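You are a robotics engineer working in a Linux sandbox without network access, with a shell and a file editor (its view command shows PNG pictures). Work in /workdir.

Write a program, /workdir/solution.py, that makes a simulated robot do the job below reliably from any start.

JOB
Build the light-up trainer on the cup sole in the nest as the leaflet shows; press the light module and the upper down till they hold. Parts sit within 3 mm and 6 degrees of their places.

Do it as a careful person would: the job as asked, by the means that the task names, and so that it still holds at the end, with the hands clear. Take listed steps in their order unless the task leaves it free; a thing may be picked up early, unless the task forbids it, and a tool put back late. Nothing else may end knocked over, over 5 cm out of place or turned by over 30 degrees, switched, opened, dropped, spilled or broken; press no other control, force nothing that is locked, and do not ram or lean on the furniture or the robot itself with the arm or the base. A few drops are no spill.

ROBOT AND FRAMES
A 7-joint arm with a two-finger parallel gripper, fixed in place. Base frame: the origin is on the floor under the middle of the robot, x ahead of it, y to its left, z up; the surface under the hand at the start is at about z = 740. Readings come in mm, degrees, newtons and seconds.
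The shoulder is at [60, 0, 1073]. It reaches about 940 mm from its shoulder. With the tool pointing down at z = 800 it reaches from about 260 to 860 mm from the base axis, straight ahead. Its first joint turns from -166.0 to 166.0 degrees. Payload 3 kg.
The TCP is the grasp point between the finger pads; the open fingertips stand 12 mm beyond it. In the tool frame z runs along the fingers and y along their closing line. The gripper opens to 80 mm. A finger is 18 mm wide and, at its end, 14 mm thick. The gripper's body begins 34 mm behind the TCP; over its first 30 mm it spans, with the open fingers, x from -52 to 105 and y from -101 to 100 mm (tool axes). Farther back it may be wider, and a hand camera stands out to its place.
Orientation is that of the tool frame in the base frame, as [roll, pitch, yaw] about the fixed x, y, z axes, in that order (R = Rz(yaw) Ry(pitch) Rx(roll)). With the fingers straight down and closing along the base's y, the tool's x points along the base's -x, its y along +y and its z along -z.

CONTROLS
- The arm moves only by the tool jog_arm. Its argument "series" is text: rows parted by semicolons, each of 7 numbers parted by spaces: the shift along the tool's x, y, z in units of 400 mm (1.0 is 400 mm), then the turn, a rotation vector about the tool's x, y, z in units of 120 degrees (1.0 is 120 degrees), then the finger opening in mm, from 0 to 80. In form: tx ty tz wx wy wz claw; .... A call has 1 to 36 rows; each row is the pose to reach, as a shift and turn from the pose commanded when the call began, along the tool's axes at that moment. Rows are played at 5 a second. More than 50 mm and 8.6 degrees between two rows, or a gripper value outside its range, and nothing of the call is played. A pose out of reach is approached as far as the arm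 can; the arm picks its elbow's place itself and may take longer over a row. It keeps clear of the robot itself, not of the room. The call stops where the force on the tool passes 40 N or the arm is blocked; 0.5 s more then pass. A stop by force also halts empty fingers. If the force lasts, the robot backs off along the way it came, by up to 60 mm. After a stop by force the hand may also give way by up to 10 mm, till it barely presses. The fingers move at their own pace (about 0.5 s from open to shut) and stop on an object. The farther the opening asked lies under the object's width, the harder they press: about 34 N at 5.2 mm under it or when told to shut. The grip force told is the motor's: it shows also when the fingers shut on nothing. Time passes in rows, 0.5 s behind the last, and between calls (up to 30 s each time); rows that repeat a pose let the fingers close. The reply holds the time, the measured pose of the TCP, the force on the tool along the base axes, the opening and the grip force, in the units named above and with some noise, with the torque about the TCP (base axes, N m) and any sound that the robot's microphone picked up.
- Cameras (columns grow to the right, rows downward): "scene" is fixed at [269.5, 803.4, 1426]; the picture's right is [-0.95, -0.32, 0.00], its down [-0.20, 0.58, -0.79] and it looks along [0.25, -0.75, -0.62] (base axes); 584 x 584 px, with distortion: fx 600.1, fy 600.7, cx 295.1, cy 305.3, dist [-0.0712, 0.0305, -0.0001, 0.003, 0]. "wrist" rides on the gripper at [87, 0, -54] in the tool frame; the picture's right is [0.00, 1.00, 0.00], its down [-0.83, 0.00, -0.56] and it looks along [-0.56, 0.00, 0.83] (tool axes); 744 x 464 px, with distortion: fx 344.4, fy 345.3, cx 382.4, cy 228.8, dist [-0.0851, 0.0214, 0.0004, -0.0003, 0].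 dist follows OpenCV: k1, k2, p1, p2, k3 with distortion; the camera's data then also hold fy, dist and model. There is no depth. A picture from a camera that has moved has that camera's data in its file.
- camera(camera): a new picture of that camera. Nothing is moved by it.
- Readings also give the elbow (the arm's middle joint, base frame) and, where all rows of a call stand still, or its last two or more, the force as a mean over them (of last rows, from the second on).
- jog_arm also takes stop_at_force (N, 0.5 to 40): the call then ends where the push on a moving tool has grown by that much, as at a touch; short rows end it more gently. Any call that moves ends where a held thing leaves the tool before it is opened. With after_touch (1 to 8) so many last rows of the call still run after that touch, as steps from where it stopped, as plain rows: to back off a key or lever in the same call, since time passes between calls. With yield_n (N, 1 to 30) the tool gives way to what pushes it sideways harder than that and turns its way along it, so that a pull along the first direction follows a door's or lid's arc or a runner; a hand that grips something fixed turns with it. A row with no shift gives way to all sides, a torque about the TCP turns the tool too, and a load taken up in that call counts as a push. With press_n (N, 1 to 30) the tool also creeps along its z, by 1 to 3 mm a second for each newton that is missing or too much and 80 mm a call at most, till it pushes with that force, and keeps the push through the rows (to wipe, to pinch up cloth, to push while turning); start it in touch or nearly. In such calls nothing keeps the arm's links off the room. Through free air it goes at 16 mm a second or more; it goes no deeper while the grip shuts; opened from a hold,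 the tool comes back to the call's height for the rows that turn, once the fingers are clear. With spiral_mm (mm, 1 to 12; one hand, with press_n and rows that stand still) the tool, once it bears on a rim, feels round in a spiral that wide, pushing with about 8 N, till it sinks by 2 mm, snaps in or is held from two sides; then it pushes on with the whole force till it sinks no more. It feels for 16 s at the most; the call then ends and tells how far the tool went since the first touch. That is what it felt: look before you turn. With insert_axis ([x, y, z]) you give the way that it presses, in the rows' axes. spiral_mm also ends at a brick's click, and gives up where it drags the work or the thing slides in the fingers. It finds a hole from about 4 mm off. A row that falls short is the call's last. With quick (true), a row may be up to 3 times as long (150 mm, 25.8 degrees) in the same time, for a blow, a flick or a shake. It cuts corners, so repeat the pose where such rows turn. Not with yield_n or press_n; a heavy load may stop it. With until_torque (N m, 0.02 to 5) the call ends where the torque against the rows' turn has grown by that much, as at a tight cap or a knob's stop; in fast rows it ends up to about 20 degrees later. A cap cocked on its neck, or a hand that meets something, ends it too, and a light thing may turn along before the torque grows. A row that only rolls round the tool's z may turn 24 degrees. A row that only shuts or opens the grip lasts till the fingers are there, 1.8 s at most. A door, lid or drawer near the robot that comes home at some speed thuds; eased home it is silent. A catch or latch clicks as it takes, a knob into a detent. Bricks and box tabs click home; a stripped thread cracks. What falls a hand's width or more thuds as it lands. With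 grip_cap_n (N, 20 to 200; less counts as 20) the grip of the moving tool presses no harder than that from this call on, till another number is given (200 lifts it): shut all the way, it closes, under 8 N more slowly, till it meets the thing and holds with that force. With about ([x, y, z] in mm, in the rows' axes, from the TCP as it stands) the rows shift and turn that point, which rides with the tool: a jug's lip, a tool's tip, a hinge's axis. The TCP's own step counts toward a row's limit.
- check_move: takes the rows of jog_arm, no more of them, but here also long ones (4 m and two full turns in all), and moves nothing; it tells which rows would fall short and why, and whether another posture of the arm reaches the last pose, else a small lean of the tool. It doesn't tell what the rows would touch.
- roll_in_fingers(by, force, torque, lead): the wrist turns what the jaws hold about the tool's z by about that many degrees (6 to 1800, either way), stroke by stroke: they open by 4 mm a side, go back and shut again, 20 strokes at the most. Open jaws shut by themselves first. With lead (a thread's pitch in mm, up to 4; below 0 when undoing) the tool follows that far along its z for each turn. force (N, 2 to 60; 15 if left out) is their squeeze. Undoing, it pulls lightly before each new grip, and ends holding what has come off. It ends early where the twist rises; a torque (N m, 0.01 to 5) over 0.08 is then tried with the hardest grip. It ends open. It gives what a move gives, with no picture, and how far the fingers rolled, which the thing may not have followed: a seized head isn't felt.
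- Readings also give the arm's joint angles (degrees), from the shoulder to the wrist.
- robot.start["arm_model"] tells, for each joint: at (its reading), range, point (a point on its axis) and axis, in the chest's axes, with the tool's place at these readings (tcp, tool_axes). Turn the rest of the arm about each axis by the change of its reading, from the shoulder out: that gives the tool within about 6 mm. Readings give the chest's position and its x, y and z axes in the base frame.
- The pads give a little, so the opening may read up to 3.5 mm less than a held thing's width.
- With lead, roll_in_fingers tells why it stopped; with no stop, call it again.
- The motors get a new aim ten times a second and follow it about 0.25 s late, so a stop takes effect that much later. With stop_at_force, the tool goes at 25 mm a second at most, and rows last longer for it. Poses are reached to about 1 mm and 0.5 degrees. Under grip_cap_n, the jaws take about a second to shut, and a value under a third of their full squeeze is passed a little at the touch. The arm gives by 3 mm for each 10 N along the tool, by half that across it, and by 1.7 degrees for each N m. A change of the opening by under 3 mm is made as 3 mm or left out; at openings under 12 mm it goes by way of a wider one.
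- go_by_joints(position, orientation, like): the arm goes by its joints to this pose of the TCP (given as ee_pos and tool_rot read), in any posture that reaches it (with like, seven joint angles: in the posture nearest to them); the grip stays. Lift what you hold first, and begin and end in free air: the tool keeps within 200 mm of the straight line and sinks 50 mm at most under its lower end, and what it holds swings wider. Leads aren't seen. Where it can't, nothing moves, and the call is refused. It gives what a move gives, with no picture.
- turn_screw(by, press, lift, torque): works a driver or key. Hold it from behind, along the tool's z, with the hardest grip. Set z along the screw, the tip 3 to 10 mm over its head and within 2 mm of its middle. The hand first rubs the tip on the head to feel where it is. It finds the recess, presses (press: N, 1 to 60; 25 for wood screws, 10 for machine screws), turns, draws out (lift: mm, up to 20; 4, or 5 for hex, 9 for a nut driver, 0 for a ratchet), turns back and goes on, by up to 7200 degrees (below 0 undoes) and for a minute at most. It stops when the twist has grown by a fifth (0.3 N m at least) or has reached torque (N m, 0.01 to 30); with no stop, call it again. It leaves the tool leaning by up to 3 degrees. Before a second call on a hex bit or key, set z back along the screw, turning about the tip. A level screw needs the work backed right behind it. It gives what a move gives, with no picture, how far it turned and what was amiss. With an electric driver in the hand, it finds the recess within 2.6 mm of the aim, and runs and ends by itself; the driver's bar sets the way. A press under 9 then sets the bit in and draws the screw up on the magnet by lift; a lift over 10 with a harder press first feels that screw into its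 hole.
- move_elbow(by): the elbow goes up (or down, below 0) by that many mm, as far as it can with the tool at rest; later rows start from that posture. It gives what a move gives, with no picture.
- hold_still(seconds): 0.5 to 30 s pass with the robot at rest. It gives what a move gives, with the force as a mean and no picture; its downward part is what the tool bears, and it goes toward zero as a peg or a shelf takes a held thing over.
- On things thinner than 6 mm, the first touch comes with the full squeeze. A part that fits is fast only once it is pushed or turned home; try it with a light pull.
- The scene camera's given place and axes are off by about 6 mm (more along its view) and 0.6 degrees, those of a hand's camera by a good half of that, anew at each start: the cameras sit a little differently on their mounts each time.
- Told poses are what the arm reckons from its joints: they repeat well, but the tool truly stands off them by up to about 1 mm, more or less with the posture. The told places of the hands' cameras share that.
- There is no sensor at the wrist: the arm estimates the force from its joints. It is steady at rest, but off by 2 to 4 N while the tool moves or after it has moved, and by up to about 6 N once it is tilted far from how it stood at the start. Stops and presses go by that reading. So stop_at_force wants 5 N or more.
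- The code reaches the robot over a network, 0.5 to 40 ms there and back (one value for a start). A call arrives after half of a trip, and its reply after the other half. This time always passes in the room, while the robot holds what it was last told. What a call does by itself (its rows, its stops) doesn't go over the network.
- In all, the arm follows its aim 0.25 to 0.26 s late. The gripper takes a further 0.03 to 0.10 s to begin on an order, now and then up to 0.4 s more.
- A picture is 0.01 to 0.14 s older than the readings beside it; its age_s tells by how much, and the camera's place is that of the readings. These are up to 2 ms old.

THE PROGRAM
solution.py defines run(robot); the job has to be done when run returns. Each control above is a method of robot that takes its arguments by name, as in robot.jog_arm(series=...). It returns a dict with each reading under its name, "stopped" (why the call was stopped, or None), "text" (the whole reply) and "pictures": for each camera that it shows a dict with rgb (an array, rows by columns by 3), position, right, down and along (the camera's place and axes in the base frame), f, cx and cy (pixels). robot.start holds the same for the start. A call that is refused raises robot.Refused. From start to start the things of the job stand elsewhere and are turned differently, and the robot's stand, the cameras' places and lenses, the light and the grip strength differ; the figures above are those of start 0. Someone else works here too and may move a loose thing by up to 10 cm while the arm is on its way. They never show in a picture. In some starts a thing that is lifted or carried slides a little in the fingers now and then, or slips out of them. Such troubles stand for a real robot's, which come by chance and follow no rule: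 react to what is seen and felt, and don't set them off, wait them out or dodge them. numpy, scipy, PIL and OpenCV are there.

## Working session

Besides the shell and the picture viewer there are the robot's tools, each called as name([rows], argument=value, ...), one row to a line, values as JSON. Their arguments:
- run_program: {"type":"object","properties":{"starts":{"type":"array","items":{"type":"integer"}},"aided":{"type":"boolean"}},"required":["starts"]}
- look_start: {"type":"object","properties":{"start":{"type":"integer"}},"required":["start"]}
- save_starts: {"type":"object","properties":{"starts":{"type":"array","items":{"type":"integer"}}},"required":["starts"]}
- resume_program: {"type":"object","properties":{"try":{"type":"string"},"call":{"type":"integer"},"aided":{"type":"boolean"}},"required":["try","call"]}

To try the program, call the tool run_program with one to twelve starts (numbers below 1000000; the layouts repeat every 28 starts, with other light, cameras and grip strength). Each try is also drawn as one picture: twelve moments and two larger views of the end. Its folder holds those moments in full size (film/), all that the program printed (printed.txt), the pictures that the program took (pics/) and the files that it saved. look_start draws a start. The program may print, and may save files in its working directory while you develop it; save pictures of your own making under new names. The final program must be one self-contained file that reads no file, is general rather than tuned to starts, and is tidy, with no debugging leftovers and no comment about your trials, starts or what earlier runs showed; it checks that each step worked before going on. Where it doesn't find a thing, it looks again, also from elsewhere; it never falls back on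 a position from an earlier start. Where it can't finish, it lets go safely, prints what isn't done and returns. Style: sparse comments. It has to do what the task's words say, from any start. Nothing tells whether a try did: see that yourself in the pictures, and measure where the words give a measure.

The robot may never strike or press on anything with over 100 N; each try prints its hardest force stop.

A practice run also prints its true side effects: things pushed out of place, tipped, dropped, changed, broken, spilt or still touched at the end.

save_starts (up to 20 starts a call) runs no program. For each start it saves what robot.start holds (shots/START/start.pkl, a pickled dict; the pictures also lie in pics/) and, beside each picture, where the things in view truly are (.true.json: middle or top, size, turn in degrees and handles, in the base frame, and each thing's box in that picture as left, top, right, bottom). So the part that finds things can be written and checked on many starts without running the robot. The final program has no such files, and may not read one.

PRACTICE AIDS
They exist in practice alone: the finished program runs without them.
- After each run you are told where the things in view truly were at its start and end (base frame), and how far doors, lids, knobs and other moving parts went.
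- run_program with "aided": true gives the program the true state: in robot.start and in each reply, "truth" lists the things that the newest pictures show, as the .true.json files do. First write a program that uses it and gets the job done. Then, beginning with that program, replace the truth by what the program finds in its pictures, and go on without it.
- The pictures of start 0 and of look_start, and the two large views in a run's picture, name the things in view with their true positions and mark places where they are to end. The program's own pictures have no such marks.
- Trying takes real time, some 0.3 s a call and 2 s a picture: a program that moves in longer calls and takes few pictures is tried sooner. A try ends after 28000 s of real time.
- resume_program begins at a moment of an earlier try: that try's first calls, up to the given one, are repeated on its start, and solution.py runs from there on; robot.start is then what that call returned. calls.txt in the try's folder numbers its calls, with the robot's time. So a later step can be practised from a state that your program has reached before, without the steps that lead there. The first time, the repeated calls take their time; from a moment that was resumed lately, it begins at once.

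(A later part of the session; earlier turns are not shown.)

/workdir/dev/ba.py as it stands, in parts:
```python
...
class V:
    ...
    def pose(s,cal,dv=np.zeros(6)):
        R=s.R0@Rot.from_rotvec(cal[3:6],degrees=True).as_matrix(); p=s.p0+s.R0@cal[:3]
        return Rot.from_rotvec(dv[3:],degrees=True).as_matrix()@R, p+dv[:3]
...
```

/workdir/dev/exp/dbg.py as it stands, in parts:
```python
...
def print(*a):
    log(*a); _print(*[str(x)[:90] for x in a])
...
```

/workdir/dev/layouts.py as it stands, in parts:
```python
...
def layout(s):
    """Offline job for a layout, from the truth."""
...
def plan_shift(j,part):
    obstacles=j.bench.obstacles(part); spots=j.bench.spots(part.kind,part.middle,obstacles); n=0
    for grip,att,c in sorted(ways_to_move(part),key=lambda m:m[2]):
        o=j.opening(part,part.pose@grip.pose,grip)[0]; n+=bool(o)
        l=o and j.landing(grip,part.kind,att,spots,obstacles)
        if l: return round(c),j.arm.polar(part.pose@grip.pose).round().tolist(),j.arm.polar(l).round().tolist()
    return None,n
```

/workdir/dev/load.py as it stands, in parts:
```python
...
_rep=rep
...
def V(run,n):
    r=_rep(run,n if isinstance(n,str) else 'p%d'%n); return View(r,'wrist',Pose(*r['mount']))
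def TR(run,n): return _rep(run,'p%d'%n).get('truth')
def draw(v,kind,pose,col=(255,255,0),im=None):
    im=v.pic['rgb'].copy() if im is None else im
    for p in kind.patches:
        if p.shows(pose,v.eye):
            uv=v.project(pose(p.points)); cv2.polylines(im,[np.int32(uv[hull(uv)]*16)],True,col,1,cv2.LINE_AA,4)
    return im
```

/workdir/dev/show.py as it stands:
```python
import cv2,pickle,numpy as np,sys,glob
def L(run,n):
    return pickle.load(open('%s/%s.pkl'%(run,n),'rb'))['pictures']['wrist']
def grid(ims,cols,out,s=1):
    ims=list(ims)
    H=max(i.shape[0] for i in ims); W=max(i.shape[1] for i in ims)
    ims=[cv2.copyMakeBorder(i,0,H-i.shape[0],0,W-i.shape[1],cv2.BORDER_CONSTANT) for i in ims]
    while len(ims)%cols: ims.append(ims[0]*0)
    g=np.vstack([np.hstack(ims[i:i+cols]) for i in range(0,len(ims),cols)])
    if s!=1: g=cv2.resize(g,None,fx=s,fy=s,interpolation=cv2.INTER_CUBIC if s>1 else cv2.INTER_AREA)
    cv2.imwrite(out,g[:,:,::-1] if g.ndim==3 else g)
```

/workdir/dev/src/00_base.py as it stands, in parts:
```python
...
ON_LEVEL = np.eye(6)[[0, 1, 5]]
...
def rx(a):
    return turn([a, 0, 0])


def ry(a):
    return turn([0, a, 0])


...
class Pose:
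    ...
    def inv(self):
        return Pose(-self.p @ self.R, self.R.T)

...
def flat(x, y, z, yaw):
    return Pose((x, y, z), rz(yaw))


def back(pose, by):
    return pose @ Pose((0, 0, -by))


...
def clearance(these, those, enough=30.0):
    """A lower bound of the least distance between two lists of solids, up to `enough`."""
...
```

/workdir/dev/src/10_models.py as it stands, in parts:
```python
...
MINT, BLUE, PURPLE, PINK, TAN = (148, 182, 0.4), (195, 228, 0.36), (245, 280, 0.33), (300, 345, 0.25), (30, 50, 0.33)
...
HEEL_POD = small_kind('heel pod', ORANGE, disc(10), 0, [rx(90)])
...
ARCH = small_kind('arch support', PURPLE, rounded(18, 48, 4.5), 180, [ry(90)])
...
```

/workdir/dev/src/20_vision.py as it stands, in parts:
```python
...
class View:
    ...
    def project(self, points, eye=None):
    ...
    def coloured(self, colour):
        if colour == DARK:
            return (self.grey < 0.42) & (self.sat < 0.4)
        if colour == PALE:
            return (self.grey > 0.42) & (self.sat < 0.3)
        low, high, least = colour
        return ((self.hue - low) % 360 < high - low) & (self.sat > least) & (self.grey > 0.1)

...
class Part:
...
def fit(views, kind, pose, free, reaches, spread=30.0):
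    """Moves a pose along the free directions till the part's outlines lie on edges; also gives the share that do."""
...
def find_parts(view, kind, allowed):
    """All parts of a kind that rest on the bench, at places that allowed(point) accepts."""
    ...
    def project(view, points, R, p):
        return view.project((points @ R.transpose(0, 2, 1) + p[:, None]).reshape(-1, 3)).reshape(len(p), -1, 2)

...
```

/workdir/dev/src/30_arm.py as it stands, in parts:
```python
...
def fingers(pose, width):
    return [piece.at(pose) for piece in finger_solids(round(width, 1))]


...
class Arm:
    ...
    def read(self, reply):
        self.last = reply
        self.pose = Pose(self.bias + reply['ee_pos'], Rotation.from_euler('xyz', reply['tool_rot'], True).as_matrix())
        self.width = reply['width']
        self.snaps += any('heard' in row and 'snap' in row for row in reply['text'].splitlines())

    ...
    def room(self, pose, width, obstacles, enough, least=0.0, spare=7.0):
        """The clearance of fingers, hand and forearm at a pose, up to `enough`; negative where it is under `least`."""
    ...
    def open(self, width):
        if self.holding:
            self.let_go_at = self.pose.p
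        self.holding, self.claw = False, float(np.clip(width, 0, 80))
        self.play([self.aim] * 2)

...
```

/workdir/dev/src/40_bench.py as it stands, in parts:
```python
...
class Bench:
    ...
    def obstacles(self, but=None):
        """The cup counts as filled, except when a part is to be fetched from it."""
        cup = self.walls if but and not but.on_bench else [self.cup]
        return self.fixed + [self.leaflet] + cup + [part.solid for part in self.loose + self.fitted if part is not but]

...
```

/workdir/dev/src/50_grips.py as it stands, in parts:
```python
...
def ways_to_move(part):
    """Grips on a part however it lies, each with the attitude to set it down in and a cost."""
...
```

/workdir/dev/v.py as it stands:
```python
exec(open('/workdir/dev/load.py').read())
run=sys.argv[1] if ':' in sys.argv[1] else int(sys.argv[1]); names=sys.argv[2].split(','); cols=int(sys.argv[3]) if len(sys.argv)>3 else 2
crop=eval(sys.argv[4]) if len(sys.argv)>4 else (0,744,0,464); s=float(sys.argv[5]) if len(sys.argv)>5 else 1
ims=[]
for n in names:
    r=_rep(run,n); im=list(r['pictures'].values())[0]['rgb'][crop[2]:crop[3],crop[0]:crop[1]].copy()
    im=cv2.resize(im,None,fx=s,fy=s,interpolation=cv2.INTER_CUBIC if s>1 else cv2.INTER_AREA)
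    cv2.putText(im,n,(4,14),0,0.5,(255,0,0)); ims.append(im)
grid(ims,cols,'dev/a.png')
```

```bash
cd /workdir && sed -n 46,90p runs/034_start9/log.txt | cut -c1-200; grep -n '^[0-9]* 3[01][0-9]\.' runs/034_start11/calls.txt | head -20; grep STOP runs/034_start11/log.txt; ls runs/034_start11 | head -20
```

```text
  284 p39   pressed [0.44 0.03 2.59] tip 7.55
  293 p39 felt [-27.  -22.    8.4] -0.05
  297 p40 sits light bar (-0.3 -0.2 0.0 | 0.0 0.0 0.2) 0.58 0.93 [('light', -26, 25, 1, 179, 0), ('light', -27, -25, 1, 179, 0), ('cup s', 1, 0, 5, 0, 0)]
  300 p41 examine light module [((770.6 -313.2 755.0 | 180.0 0.0 56.5), 0.89)]
  300 p41 shift light module [-25. 774. 759.  81.  28.  -5.] [-30. 681. 769. 146. -31. -47.]
  307 p42 last look light module (0.3 0.3 0.0 | 0.0 0.0 -0.9) [0.92 1.   0.89] opening 38.2
  314 p43 gripped 21.1 held (0.2 0.0 -0.0 | 0.0 0.0 0.0) seen (0.1 -0.0 -0.6 | -0.0 0.6 -0.0) 0.55 N 25.0
  334 p44 examine light module [((655.6 -356.5 754.0 | -117.3 90.0 0.0), 0.91)]
  334 p44 shift light module [-30. 681. 768. -32. -15. -24.] [-30. 679. 761. 148. -26. -42.]
  344 p45 last look light module (0.0 0.2 -1.0 | -0.5 0.0 0.0) [0.79 1.   0.66] opening 38.2
  352 p46 gripped 21.1 held (-0.1 0.0 0.2 | 0.0 0.0 0.0) seen (-0.7 -0.0 0.4 | -0.0 4.2 -0.0) 0.28 N 25.2
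  354 p46 STOP stopped in row 36: the held thing left the tool; the commanded pose is now the measured one [646.7, -342.7, 811.2] [-1.3, 0.2, -0.8] []
  362 p46 Trouble: the part left the fingers
  362 p46   at (339.6 -65.7 50.0 | -169.0 -46.8 13.3) 13.2 stopped in row 36: the held thing left the tool; the commanded pose is now the measured one [('cup s', 1, 0, 5, 0, 0)]
  374 p49 strays [((659.5 -361.6 739.8 | 0.8 -0.9 4.1), 0.74)]
  374 p49 search light module ((358.8 -52.6 -21.4 | 0.8 -0.9 93.8), array([358.93, -52.72, -13.91]), True) [('cup s', 1, 0, 5, 0, 0)]
  376 p50 examine light module [((659.1 -361.7 740.0 | 0.0 0.0 4.1), 0.82)]
  380 p51 last look light module (0.4 0.3 0.0 | 0.0 0.0 -0.1) [0.79 1.   0.68] opening 44.0
  390 p52 gripped 26.8 held (0.2 0.0 0.0 | 0.0 0.0 0.0) seen (0.3 0.0 -0.2 | 0.0 -1.1 -0.0) 0.52 N 30.9
  397 p53 track [-0.09 -0.5   0.02] 188 0.08
  397 p53 hover light module slide [ 0.   -0.    0.11] 1.0 0.37 26.8 31.1
  408 p53 lower [0. 0.] [-0.15  0.02  1.1 ] tip 5.74
  416 p53 felt [-29.    0.    8.4] 2.34
  418 p53 press 12 [-29.61   0.76  10.34] 0
  420 p53 press 22 [-29.53  -0.04   9.24] 1
  423 p54 sits light module (-0.3 -0.4 0.0 | 0.0 0.0 -0.2) 0.68 0.8 [('light', -29, 1, 2, 179, 0), ('cup s', 1, 0, 5, 0, 0)]
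  426 p55 examine arch support [((710.0 -266.5 749.0 | -163.9 90.0 0.0), 0.85)]
  426 p55 shift arch support [-22. 687. 759. 186.   4. -38.] [-23. 668. 761.   7.   4. -32.]
  426 p55 Trouble: no clear way was found
  426 p55   at (267.8 5.2 89.7 | 179.8 -20.1 -120.3) 0.0 None [('light', -29, 1, 2, 179, 0), ('cup s', 1, 0, 5, 0, 0)]
  432 p56 examine arch support [((709.9 -266.7 749.0 | -164.1 90.0 0.0), 0.85)]
  432 p56 shift arch support [-22. 696. 760.   6.   3. -28.] [-22. 679. 756.  66. -38.  17.]
  438 p57 last look arch support (0.0 -0.3 0.2 | 0.0 0.0 -0.0) [0.97 1.   0.41] opening 64.0
  446 p58 gripped 47.3 held (-0.2 0.0 -0.0 | 0.0 0.0 0.0) seen (-0.2 -0.0 -0.2 | 0.0 0.0 0.0) 0.51 N 25.9
  462 p59 examine arch support [((677.2 -266.9 749.0 | -46.1 90.0 0.0), 0.82)]
  462 p59 shift arch support [-24. 671. 758.  70.  26. -10.] [-22. 677. 762.  68. -46.  18.]
  467 p60 last look arch support (0.0 -0.3 1.4 | -0.0 0.0 0.0) [1.   1.   0.58] opening 64.0
  479 p61 gripped 47.1 held (0.4 0.0 -0.1 | 0.0 0.0 0.0) seen (0.6 0.0 -0.8 | -0.0 -1.1 -0.0) 0.57 N 30.2
  496 p62 examine arch support [((681.9 -261.2 740.0 | 0.0 0.0 46.5), 0.88)]
  501 p63 last look arch support (0.1 0.3 0.0 | 0.0 0.0 -0.2) [1.   1.   0.85] opening 34.0
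  510 p64 gripped 16.9 held (0.1 0.0 -0.0 | 0.0 0.0 0.0) seen (-0.0 -0.0 0.0 | -0.0 0.5 -0.0) 0.48 N 26.9
  515 p65 track [-0.28  0.18 -0.03] 126 0.09
  515 p65 hover arch support slide [-0.   -0.    0.15] 0.1 0.46 16.9 27.7
  527 p65 lower [0. 0.] [-0.27  0.42 -0.2 ] tip 4.39
  535 p65 felt [9.  0.  8.4] 0.59
210:210 300.9 s jog_arm
211:211 302.0 s jog_arm
212:212 303.1 s jog_arm
213:213 304.2 s jog_arm
214:214 305.3 s jog_arm
215:215 306.4 s jog_arm
216:216 308.1 s jog_arm
217:217 309.4 s jog_arm
218:218 311.1 s jog_arm
219:219 312.2 s jog_arm
220:220 313.8 s jog_arm
221:221 314.9 s jog_arm
222:222 315.8 s jog_arm
223:223 318.1 s jog_arm
224:224 319.6 s jog_arm
  311 p42 STOP stopped in row 2: the force on the tool passed its limit at 40 N (the readings are from after the stop); the commanded pose is now the measured one [472.1, 431.4, 781.5] [-0.6, 0.4, 2.3] []
  351 p47 STOP stopped in row 2: the force on the tool passed its limit at 40 N (the readings are from after the stop); the commanded pose is now the measured one [484.4, 449.7, 781.3] [0.0, -0.1, 0.0] []
calls.txt
film
film.png
log.txt
p1.pkl
p10.pkl
p11.pkl
p12.pkl
p13.pkl
p14.pkl
p15.pkl
p16.pkl
p17.pkl
p18.pkl
p19.pkl
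p2.pkl
p20.pkl
p21.pkl
p22.pkl
p23.pkl
```

```bash
cd /workdir && python dev/st.py 034 | cut -c1-260; python dev/v.py 34:12 p20,p21,p22 3 "(222,522,80,380)" 1.5
```

```text
heel pod | 4.92 7.8>6.6 7.49>6.39 3.84 7.84>6.64 7.78>6.88 3.57 6.74>5.94 6.29 3.88 8.52>7.42 8.46>7.36 3.72 8.36>7.36 8.37>7.27 3.64 8.27>7.17 8.47>7.37 3.93 8.67>7.47 8.65>7.55
light bar | 8.0>7.0 7.72>6.82 7.54>6.54 7.18 6.5>5.4 8.06>7.06 8.76>7.06 7.95>6.35 8.36>7.16 8.59>7.29 8.3>7.3 8.9>7.4 8.65>7.55
      10 9.45>9.15 9.35>7.65
light module | 5.04 6.82 6.63 6.17 6.15 8.22>7.22 5.74
arch support | 4.04 4.42 3.74 4.97 4.26 4.46 4.39
forefoot pod | 3.27 2.87 2.62 2.91 3.17 4.17 3.37 3.87 3.58 3.48 3.95 4.15 3.37 4.05
toe pad | 9.05>4.15 3.93 3.28 4.18 4.08 3.84 3.45
midsole | 9.43 9.32 9.49 10.7 10.5 10.1 11.3
lasted upper | 120. 119. 120. 120.>120. 119. 120. 120.
      10 130.>130. 130.>130. 130.>129. 130.>129. 130.>130. 130.>130. 130.>130. 130.>130. 131. 130.>129. 129.>129. 130.>130. 130.>130. 132.
heel pod max off [0.9 1.6 0. ] min share/right 0.59 0.95 felt -1.73 0.55
light bar max off [1.2 1.3 1.1] min share/right 0.56 0.92 felt -1.6 0.4
light module max off [0.7 0.8 1. ] min share/right 0.62 0.8 felt 0.23 2.34
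arch support max off [1.4 0.9 0.4] min share/right 0.84 1.0 felt -1.46 0.59
forefoot pod max off [0.7 1.2 0. ] min share/right 0.63 0.97 felt -1.53 0.37
toe pad max off [2.6 1.  3.4] min share/right 0.31 0.96 felt -1.72 0.48
midsole max off [1.1 0.9 0.6] min share/right 0.6 1.0 felt -1.68 0.59
lasted upper max off [0.8 1.3 0.6] min share/right 0.81 0.92 felt 0.95 3.05
0 (0.9 1.4 1.2 | -0.1 0.4 -0.6) (609.7 47.7 761.8 | 0.0 0.0 -89.6) 0.1334717921088921
0 (27.0 3.6 0.0 | 0.0 0.0 0.2) [0.8  1.   0.83]
10 (3.7 -1.5 0.5 | -0.1 0.3 -0.5) (609.7 96.8 761.7 | 0.0 0.0 -89.2) 0.19681024257426785
10 (49.5 -10.9 0.0 | 0.0 0.0 3.7) [0.79 1.   0.79]
11 (1.0 4.6 2.3 | -0.3 0.1 -0.2) (504.0 429.6 761.8 | 0.0 0.0 -44.9) 0.12130292682026461
11 (-2.0 0.1 0.0 | 0.0 0.0 0.1) [0.82 1.   0.83]
12 (0.3 1.3 1.2 | 0.2 0.1 -0.7) (540.2 463.8 761.4 | 0.0 0.0 -44.6) 0.15391009382478255
12 (22.1 -32.4 0.0 | 0.0 0.0 -0.8) [0.89 1.   0.81]
13 (-1.7 0.0 5.3 | -0.1 -0.2 0.0) (398.6 535.0 761.0 | 0.0 0.0 -45.1) 0.10896632931702299
13 (-1.0 -2.5 0.0 | 0.0 0.0 0.0) [0.8  1.   0.84]
4 (0.3 2.2 -3.4 | 0.0 0.1 -0.3) (52.7 609.9 761.5 | 0.0 0.0 0.4) 0.15266366931082823
4 (0.9 -12.7 0.0 | 0.0 0.0 2.5) [0.81 1.   0.81]
7 (3.3 -1.8 -6.0 | -0.1 -0.0 0.4) (539.5 393.8 761.2 | 0.0 0.0 -45.6) 0.13922652818595496
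7 (-12.3 -2.6 0.0 | 0.0 0.0 -0.1) [0.81 1.   0.85]
9 (1.1 0.6 -4.1 | 0.1 0.3 -0.2) (709.6 -2.6 761.2 | 0.0 0.0 -89.7) 0.09753245707670899
9 (-51.3 -11.1 0.0 | 0.0 0.0 2.8) [0.79 1.   0.84]
```

View /workdir/dev/a.png

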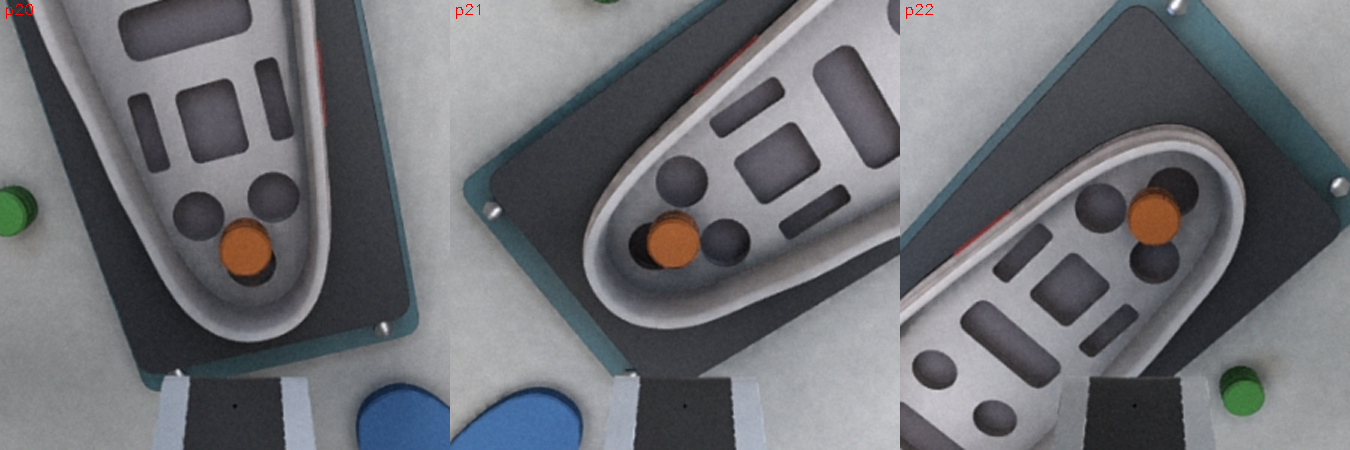

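```bash
cd /workdir && cat dev/t30.py | head -50; cat dev/exp/e16.py; ls dev dev/exp
```

```text
exec(open('/workdir/dev/layouts.py').read())
def direct(j,part,grips,seat):
    grips=[g for g in grips if j.arm.posture(seat@g.pose,12)] or grips
    return any(j.opening(part,part.pose@flat(0,0,0,spin)@g.pose,g)[0] for g,spin in product(grips,range(0,360,part.kind.period or 15)))
for s in map(int,sys.argv[1:]):
    j=layout(s); out=[]
    for p in POCKETS+[None]:
        kind=p.kind if p else MIDSOLE
        part=[q for q in j.bench.loose if q.kind is kind][0]
        if not direct(j,part,pocket_grips(p) if p else waist_grips(),j.sole@(p.seat if p else MIDSOLE_SEAT)):
            r=plan_shift(j,part)
            out.append((kind.name,round(j.arm.polar(Pose(part.middle))[1]),r[0] if r[0] is not None else ('FAIL',r[1],j.bench.frame.inv(part.middle).round().tolist(),round(wrap(part.pose.yaw-j.bench.frame.yaw)))))
        j.bench.loose.remove(part)
    print(s,out,flush=True)
def run(robot):
    job = Job(robot)
    job.find_nest(); job.measure_nest()
    job.arm.claw = 80
    for x, yaw, lean, d in ((-120, 90, -20, 330), (0, 90, -25, 380), (120, 90, -20, 330), (100, 130, -10, 350), (-100, 50, -10, 350), (230, 180, 0, 330)):
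        try:
            job.look_at(job.bench.frame((x, 290, 110)), d, (lean, lean + 10), job.bench.frame.yaw + yaw + vec(0, 15, -15)); log('leaf', x)
        except Mishap as e: log(e)
dev:
a.png
b.png
ba.py
ba0.pkl
c.png
exp
geo.py
layouts.py
layouts.txt
leaf.npy
leaflets.pkl
lib0.py
load.py
m2.png
m_scene_0.png
m_scene_12.png
m_scene_24.png
m_wrist_0.png
m_wrist_12.png
m_wrist_24.png
mk.sh
mont.py
nests.pkl
o1.txt
o2.txt
old
show.py
solution_dbg.py
src
st.py
sum.sh
t1.py
t10.py
t11.py
t12.py
t13.py
t14.py
t15.py
t16.py
t17.py
t18.py
t19.py
t2.py
t20.py
t21.py
t22.py
t23.py
t24.py
t25.py
t26.py
t27.py
t28.py
t29.py
t3.py
t30.py
t31.py
t32.py
t33.py
t34.py
t35.py
t4.py
t5.py
t6.py
t7.py
t8.py
t9.py
v.py

dev/exp:
common.py
dbg.py
e1.py
e10.py
e11.py
e12.py
e13.py
e14.py
e15.py
e16.py
e2.py
e3.py
e4.py
e5.py
e6.py
e7.py
e8.py
e9.py
```

```bash
cd /workdir && cat dev/layouts.py; cat dev/exp/e14.py dev/exp/e15.py | head -60
```

```text
exec(open('/workdir/dev/load.py').read())
from types import SimpleNamespace as NS
import os
NESTS=pickle.load(open('/workdir/dev/nests.pkl','rb')) if 0 else None
def layout(s):
    """Offline job for a layout, from the truth."""
    st=shot(s); T=truth(s)
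    j=Job(NS(start=st)); so=[t for t in T if t['name']=='cup sole']
    if so: sole=flat(*so[0]['centre'][:2],761.5,so[0]['yaw'])@Pose((-0.65,-1.23,0))
    else:
        sole=max([match_pockets(v,r) for v in [View(st,c) for c in ('scene','wrist')] for _,r in nest_candidates(v)],key=lambda f:f[0])[1]
    j.sole=sole; j.bench=Bench(sole,j.arm.shoulder)
    L=pickle.load(open('/workdir/dev/leaflets.pkl','rb'))[s]; j.bench.leaflet=LEAFLET.solid.at(Pose(*L))
    for t in T:
        k=[k for k in KINDS if k.name==t['name']]
        if not k: continue
        k=k[0]
        if k is UPPER:
            v=View(st,'scene'); c=[]
            for rest in k.rests[1:]:
                p=flat(0,0,TABLE,t['yaw'])@rest; p=p+(vec(*t['centre'])-p((0.6,1.2,58)))*(1,1,0); c.append((filled(v,k,p)[0],p))
            pose=max(c,key=lambda c:c[0])[1]
        else: pose=flat(*t['centre'][:2],TABLE,t['yaw'])
        j.bench.loose.append(Part(k,pose))
    j.arm.aim=j.arm.unpolar(vec(j.arm.polar(sole)[0],550,900,0,0,0))
    return j
def plan_shift(j,part):
    obstacles=j.bench.obstacles(part); spots=j.bench.spots(part.kind,part.middle,obstacles); n=0
    for grip,att,c in sorted(ways_to_move(part),key=lambda m:m[2]):
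        o=j.opening(part,part.pose@grip.pose,grip)[0]; n+=bool(o)
        l=o and j.landing(grip,part.kind,att,spots,obstacles)
        if l: return round(c),j.arm.polar(part.pose@grip.pose).round().tolist(),j.arm.polar(l).round().tolist()
    return None,n
def exact(arm, pose, within=0.3):
    arm.move(pose); off = np.zeros(3)
    for k in range(6):
        e = arm.pose.p - pose.p
        if np.linalg.norm(e[:2]) < within: break
        off -= 0.6 * e
        arm.play([pose + off + 2.5 * UP, pose + off, pose + off])
    return k
def tt(arm, name, sole):
    return [(sole.inv(t['centre']).round(1).tolist(), int(wrap(t['yaw'] - sole.yaw)), t['tilt'], t['foot_top_z']) for t in arm.truth if t['name'] == name]
def heard(arm):
    return [l for l in arm.last['text'].split('\n') if 'heard' in l]
def run(robot):
    arm = Arm(robot); arm.mount = Pose((1.9, 1.1, 1.6), turn([-0.2, 0.2, -0.3]))
    sole = flat(609.8, 47.7, 761.5, -90)
    U = flat(439, -186, 740, 154)
    keep(arm, 'x'); print(tt(arm, 'lasted upper', U))
    G = pointing((-64.6, -1.2, 114), 90)
    arm.claw = 76
    hop(arm, U @ G + 30 * UP, 880); keep(arm, 'a'); exact(arm, U @ G); arm.grip(0); say(arm); keep(arm, 'b'); print(tt(arm, 'lasted upper', U))
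    held = arm.pose.inv @ U
    arm.move(arm.aim + 30 * UP, 8); keep(arm, 'c'); print(tt(arm, 'lasted upper', U))
    S = sole @ flat(0.65, 1.23, 16.3, 0)
    T = S @ held.inv
    hop(arm, T + 25 * UP, 920); keep(arm, 'd'); keep(arm, 's', 'scene'); print(tt(arm, 'lasted upper', sole))
    exact(arm, T + 12 * UP); keep(arm, 'e'); print(tt(arm, 'lasted upper', sole))
    arm.touch(T - 4 * UP, 8); say(arm); print(T.inv @ arm.pose); keep(arm, 'f'); print(tt(arm, 'lasted upper', sole))
    arm.grip(76); arm.move(arm.aim + 40 * UP); keep(arm, 'g'); print(tt(arm, 'lasted upper', sole), tt(arm, 'cup sole', sole), tt(arm, 'midsole', sole))
    arm.grip(0)
    P = sole @ pointing((-50, 0, 16.3 + 115 + 12), 90)
    arm.move(P + 15 * UP); arm.touch(P - 5 * UP); print(P.inv @ arm.pose)
    for f in (10, 15, 20, 25, 30):
        arm.play([arm.aim] * 6, press_n=f); print(' press', f, P.inv @ arm.pose, arm.force, heard(arm))
    arm.move(P + 50 * UP); keep(arm, 'h'); keep(arm, 's2', 'scene'); print(tt(arm, 'lasted upper', sole), tt(arm, 'cup sole', sole))


def upper_truth(r):
    return [(t['centre'], t['yaw'], t['tilt'], t['foot_top_z']) for t in r.get('truth', []) if t['name'] == 'lasted upper']
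def scene(job, name):
    r = job.robot.camera(camera='scene'); cv2.imwrite(name + '.png', r['pictures']['scene']['rgb'][..., ::-1]); print(name, upper_truth(r))
def run(robot):
    job = Job(robot); arm = job.arm
    job.find_nest(); job.measure_nest()
    job.survey(UPPER, job.bench.frame((-400, 150, 0)))
    u = [p for p in job.bench.loose if p.kind is UPPER][0]
    u = job.examine(u)
    for x, lean, roll in sorted(product((30, 40, 55, 70), (0, 15, -15, 30, -30), (-6, 0, 10, 20, 30)), key=lambda o: o[0] + abs(o[1]) / 2 + abs(o[2])):
        gs = [g for g in vamp_grips(1, x, lean, roll) if job.opening(u, u.pose @ g.pose, g)[0]]
        if gs: break
    g = gs[0]; print('grip', x, lean, roll, g.width)
    scene(job, 'a')
    job.grasp(u, u.pose, g, job.opening(u, u.pose @ g.pose, g)[0])
    print(arm.width); scene(job, 'b'); arm.look()
    c = arm.polar(arm.aim)
    arm.move(arm.aim + 40 * UP, 8); scene(job, 'c'); arm.look()
    for k in range(3):
        arm.go(arm.arc(arm.aim, arm.unpolar(c + (0, -100, 65, 0, 0, 0)), 20)); arm.go(arm.arc(arm.aim, arm.unpolar(c + (0, 0, 65, 0, 0, 0)), 20))
        scene(job, 'd%d' % k); print(arm.width)
    arm.look()
```

```bash
cd /workdir && cat > dev/t36.py <<'E'
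exec(open('/workdir/dev/layouts.py').read())
j=layout(12)
part=Part(HEEL_POD,j.sole@Pose((-78.6,-0.1,1.6),rx(0.7)@ry(-1.5)))
j.bench.loose.append(part)
obs=j.bench.obstacles(part)
ms=sorted(ways_to_move(part),key=lambda m:m[2]); print(len(ms))
best=[]
for g,a,c in ms:
    tool=part.pose@g.pose
    w=g.width+5
    r=[clearance(fingers(back(tool,d),w),obs,6) for d in (0,15,45)]
    best.append((min(r),c,g.width,g.doubt,(j.sole.inv@tool),r, j.arm.room(tool,w,obs,6,-5)))
for b in sorted(best,key=lambda b:-b[0])[:8]: print(b)
print(plan_shift(j,part))
E
python dev/t36.py 2>&1 | grep -v Warn
```

```text
2015
(np.float64(-0.312522625210363), np.float64(58.76229870474572), np.float64(20.080674481153096), 5, (-69.0 1.2 23.0 | -180.0 -15.0 -172.0), [np.float64(-0.312522625210363), np.float64(1.567175424529296), 6], np.float64(-0.312522625210363))
(np.float64(-0.3125226252104767), np.float64(58.762298704746854), np.float64(20.080674481153096), 5, (-69.0 1.2 23.0 | 180.0 15.0 8.0), [np.float64(-0.3125226252104767), np.float64(1.567175424529296), 6], np.float64(-0.3125226252104767))
(np.float64(-0.5348001719731883), np.float64(19.978840672942482), np.float64(20.080674481153096), 5, (-72.9 0.6 22.1 | -180.0 0.0 -172.0), [np.float64(-0.5348001719731883), np.float64(3.0968704015747335), 6], np.float64(-0.5348001719731883))
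(np.float64(-0.5348001719731883), np.float64(19.97884067294305), np.float64(20.080674481153096), 5, (-72.9 0.6 22.1 | 180.0 0.0 8.0), [np.float64(-0.5348001719731883), np.float64(3.0968704015747335), 6], np.float64(-0.5348001719731883))
(np.float64(-0.5348001719731883), np.float64(44.009131307928556), np.float64(20.080674481153096), 5, (-72.9 0.6 25.1 | 180.0 0.0 8.0), [np.float64(-0.5348001719731883), 6, 6], np.float64(-0.5348001719731883))
(np.float64(-0.5348001719731883), np.float64(44.009131307928556), np.float64(20.080674481153096), 5, (-72.9 0.6 25.1 | -180.0 0.0 -172.0), [np.float64(-0.5348001719731883), 6, 6], np.float64(-0.5348001719731883))
(np.float64(-0.5625346673418221), np.float64(5.011307691640923), np.float64(20.306683893620402), 5, (-78.8 -0.2 22.1 | 180.0 0.0 80.0), [np.float64(-0.5625346673418221), np.float64(3.0968704015747335), 6], np.float64(-0.5625346673418221))
(np.float64(-0.5625346673418221), np.float64(5.011307691640923), np.float64(20.306683893620402), 5, (-78.8 -0.2 22.1 | -180.0 0.0 -100.0), [np.float64(-0.5625346673418221), np.float64(3.0968704015747335), 6], np.float64(-0.5625346673418221))
(None, 0)
```

```bash
cd /workdir && cat > dev/t37.py <<'E'
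exec(open('/workdir/dev/load.py').read())
for n in range(5,57):
    T=TR('34:9',n) or []
    r=_rep('34:9','p%d'%n)
    a=[(t['centre'],t['tilt'],t['yaw']) for t in T if t['name']=='arch support']
    if a: print(n,round(r['clock']),a,r['ee_pos'],r['tool_rot'])
E
python dev/t37.py
```

```text
5 17 [([703.0, -265.0, 747.0], 0, 164.0)] [697.1, -40.3, 889.7] [-180.0, 0.0, -110.5]
6 22 [([703.0, -265.0, 747.0], 0, 164.0)] [744.8, -17.7, 889.8] [-180.0, 0.0, -20.5]
7 28 [([703.0, -265.0, 747.0], 0, 164.0)] [798.8, -56.8, 1050.8] [180.0, 20.0, -164.5]
8 31 [([703.0, -265.0, 747.0], 0, 164.0)] [745.4, -132.8, 983.6] [-180.0, -11.9, -179.8]
9 34 [([703.0, -265.0, 747.0], 0, 164.0)] [455.6, -134.9, 983.3] [-180.0, -11.9, -179.8]
10 38 [([703.0, -265.0, 747.0], 0, 164.0)] [464.5, -367.6, 983.7] [179.8, -12.2, 150.2]
11 42 [([703.0, -265.0, 747.0], 0, 164.0)] [757.2, -392.1, 967.2] [-179.8, 0.1, 180.0]
12 46 [([703.0, -265.0, 747.0], 0, 164.0)] [752.6, 110.1, 982.5] [-179.5, -12.0, -150.4]
13 50 [([703.0, -265.0, 747.0], 0, 164.0)] [462.6, 108.5, 981.7] [-179.8, -12.1, -149.9]
14 53 [([703.0, -265.0, 747.0], 0, 164.0)] [480.7, 358.2, 984.7] [-179.7, -11.9, -120.2]
15 56 [([703.0, -265.0, 747.0], 0, 164.0)] [768.2, 354.6, 968.0] [-179.9, 0.1, -150.3]
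16 60 [([703.0, -265.0, 747.0], 0, 164.0)] [636.4, 46.2, 852.1] [-179.8, -19.9, 179.6]
17 63 [([703.0, -265.0, 747.0], 0, 164.0)] [611.7, 42.3, 809.0] [-179.8, 0.0, -154.9]
18 70 [([703.0, -265.0, 747.0], 0, 164.0)] [611.9, 42.1, 763.3] [-179.8, 0.0, -154.9]
19 76 [([703.0, -265.0, 747.0], 0, 164.0)] [709.8, 67.2, 821.1] [-179.9, -0.2, -89.7]
20 104 [([703.0, -265.0, 747.0], 0, 164.0)] [737.4, -2.6, 864.0] [-179.9, -25.8, -179.9]
21 107 [([703.0, -265.0, 747.0], 0, 164.0)] [642.2, -71.8, 849.3] [-180.0, -20.0, 179.8]
22 110 [([703.0, -265.0, 747.0], 0, 164.0)] [625.9, -71.9, 806.5] [-180.0, 0.0, 176.5]
23 120 [([703.0, -265.0, 747.0], 0, 164.0)] [627.2, -72.2, 763.1] [180.0, 0.1, 176.5]
24 124 [([703.0, -265.0, 747.0], 0, 164.0)] [726.3, 61.7, 819.4] [-179.8, 0.3, -164.8]
25 148 [([703.0, -265.0, 747.0], 0, 164.0)] [738.9, -3.6, 865.8] [-179.9, -25.9, -179.7]
26 153 [([703.0, -265.0, 747.0], 0, 164.0)] [623.5, -352.9, 851.3] [-179.8, -20.1, 150.0]
27 156 [([703.0, -265.0, 747.0], 0, 164.0)] [608.1, -343.9, 808.0] [179.9, -0.1, 128.2]
28 164 [([703.0, -265.0, 747.0], 0, 164.0)] [608.2, -344.5, 763.2] [179.8, 0.4, 128.2]
29 170 [([703.0, -265.0, 747.0], 0, 164.0)] [695.5, 60.5, 820.6] [179.6, 0.1, 165.3]
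30 198 [([703.0, -265.0, 747.0], 0, 164.0)] [738.5, -2.7, 865.5] [180.0, -26.0, -180.0]
31 201 [([703.0, -265.0, 747.0], 0, 164.0)] [818.8, -164.0, 850.7] [-180.0, -20.0, -120.2]
32 205 [([703.0, -265.0, 747.0], 0, 164.0)] [810.5, -178.2, 808.3] [-179.9, -0.2, -97.8]
33 215 [([703.0, -265.0, 747.0], 0, 164.0)] [810.4, -177.2, 763.2] [-179.8, -0.3, -97.8]
34 223 [([703.0, -265.0, 747.0], 0, 164.0)] [732.1, 24.6, 819.8] [-179.9, 0.0, 0.3]
35 247 [([703.0, -265.0, 747.0], 0, 164.0)] [682.6, -2.8, 865.4] [180.0, -26.0, 0.3]
36 250 [([703.0, -265.0, 747.0], 0, 164.0)] [557.6, -181.2, 850.8] [-180.0, -19.9, -29.9]
37 254 [([703.0, -265.0, 747.0], 0, 164.0)] [573.0, -192.4, 808.0] [-179.8, 0.0, -101.8]
38 264 [([703.0, -265.0, 747.0], 0, 164.0)] [572.6, -192.7, 763.6] [179.9, 0.1, -100.9]
39 271 [([703.0, -265.0, 747.0], 0, 164.0)] [688.2, 24.4, 820.0] [179.9, -0.1, 0.4]
40 297 [([703.0, -265.0, 747.0], 0, 164.0)] [682.6, -3.2, 865.5] [-179.8, -26.3, -0.1]
41 300 [([703.0, -265.0, 747.0], 0, 164.0)] [756.0, -304.6, 850.7] [-179.8, -20.2, -30.3]
42 307 [([703.0, -265.0, 747.0], 0, 164.0)] [751.0, -341.1, 798.1] [180.0, 28.1, -124.1]
43 314 [([703.0, -265.0, 747.0], 0, 164.0)] [764.3, -323.9, 759.0] [-180.0, 28.1, -123.2]
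44 334 [([703.0, -265.0, 747.0], 0, 164.0)] [644.2, -338.5, 857.9] [-179.9, -20.0, -60.2]
45 344 [([703.0, -265.0, 747.0], 0, 164.0)] [639.2, -324.1, 808.2] [-179.9, 28.2, 118.0]
46 352 [([703.0, -265.0, 747.0], 0, 164.0)] [649.1, -344.3, 768.4] [-179.9, 28.0, 118.5]
47 365 [([703.0, -265.0, 747.0], 0, 164.0)] [644.6, -337.7, 884.6] [179.9, -17.2, -70.4]
48 368 [([703.0, -265.0, 747.0], 0, 164.0)] [650.4, -339.4, 884.8] [180.0, -17.1, -140.1]
49 374 [([703.0, -265.0, 747.0], 0, 164.0)] [647.0, -347.9, 885.3] [179.9, -16.8, 99.7]
50 376 [([703.0, -265.0, 747.0], 0, 164.0)] [659.1, -378.3, 851.1] [179.9, -20.1, 90.0]
51 380 [([703.0, -265.0, 747.0], 0, 164.0)] [659.2, -361.7, 808.4] [-179.7, 0.0, 94.2]
52 390 [([703.0, -265.0, 747.0], 0, 164.0)] [659.1, -362.4, 763.2] [179.8, 0.0, 94.3]
53 397 [([703.0, -265.0, 747.0], 0, 164.0)] [711.7, 25.9, 820.7] [-179.9, 0.4, 179.9]
54 423 [([703.0, -265.0, 747.0], 0, 164.0)] [739.0, -3.6, 865.9] [179.9, -25.7, -179.9]
55 426 [([703.0, -265.0, 747.0], 0, 164.0)] [717.3, -271.1, 851.0] [179.8, -20.1, 150.0]
56 432 [([703.0, -265.0, 747.0], 0, 164.0)] [717.6, -272.5, 851.8] [179.8, -20.1, 149.9]
```

```bash
cd /workdir && cat > dev/t38.py <<'E'
exec(open('/workdir/dev/load.py').read())
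ims=[]
for n in (55,56,62):
    v=V('34:9',n)
    parts=find_parts(v,ARCH,lambda p:True); print([(p.pose,p.score) for p in parts])
    t=[t for t in TR('34:9',n) if t['name']=='arch support'][0]
    tp=flat(*t['centre'][:2],740,t['yaw']); tp2,sh=fit([v],ARCH,tp,ON_LEVEL,(5,3,2)); print(t['centre'],tp2,sh)
    im=draw(v,ARCH,parts[0].pose); im=draw(v,ARCH,tp2,(0,255,0),im)
    c=v.project(tp.p)[0].astype(int)
    for i in (v.pic['rgb'],im,np.uint8(np.dstack([v.coloured(PURPLE)]*3))*255):
        ims.append(cv2.resize(i[c[1]-70:c[1]+70,c[0]-70:c[0]+70],None,fx=3,fy=3,interpolation=cv2.INTER_CUBIC))
grid(ims[:6],3,'dev/a.png')
E
python dev/t38.py 2>&1 | grep -v Warn
```

```text
[((710.0 -266.5 749.0 | -163.9 90.0 0.0), np.float64(0.8488130796096154))]
[703.0, -265.0, 747.0] (702.3 -264.2 740.0 | 0.0 0.0 164.0) 0.8782608695652174
[((709.9 -266.7 749.0 | -164.1 90.0 0.0), np.float64(0.8509229595726782))]
[703.0, -265.0, 747.0] (702.2 -264.4 740.0 | 0.0 0.0 164.3) 0.6956521739130435
[((681.9 -261.2 740.0 | 0.0 0.0 46.5), np.float64(0.8839632070196619))]
[682.0, -261.0, 747.0] (681.9 -261.2 740.0 | 0.0 0.0 46.4) 0.8947368421052632
```

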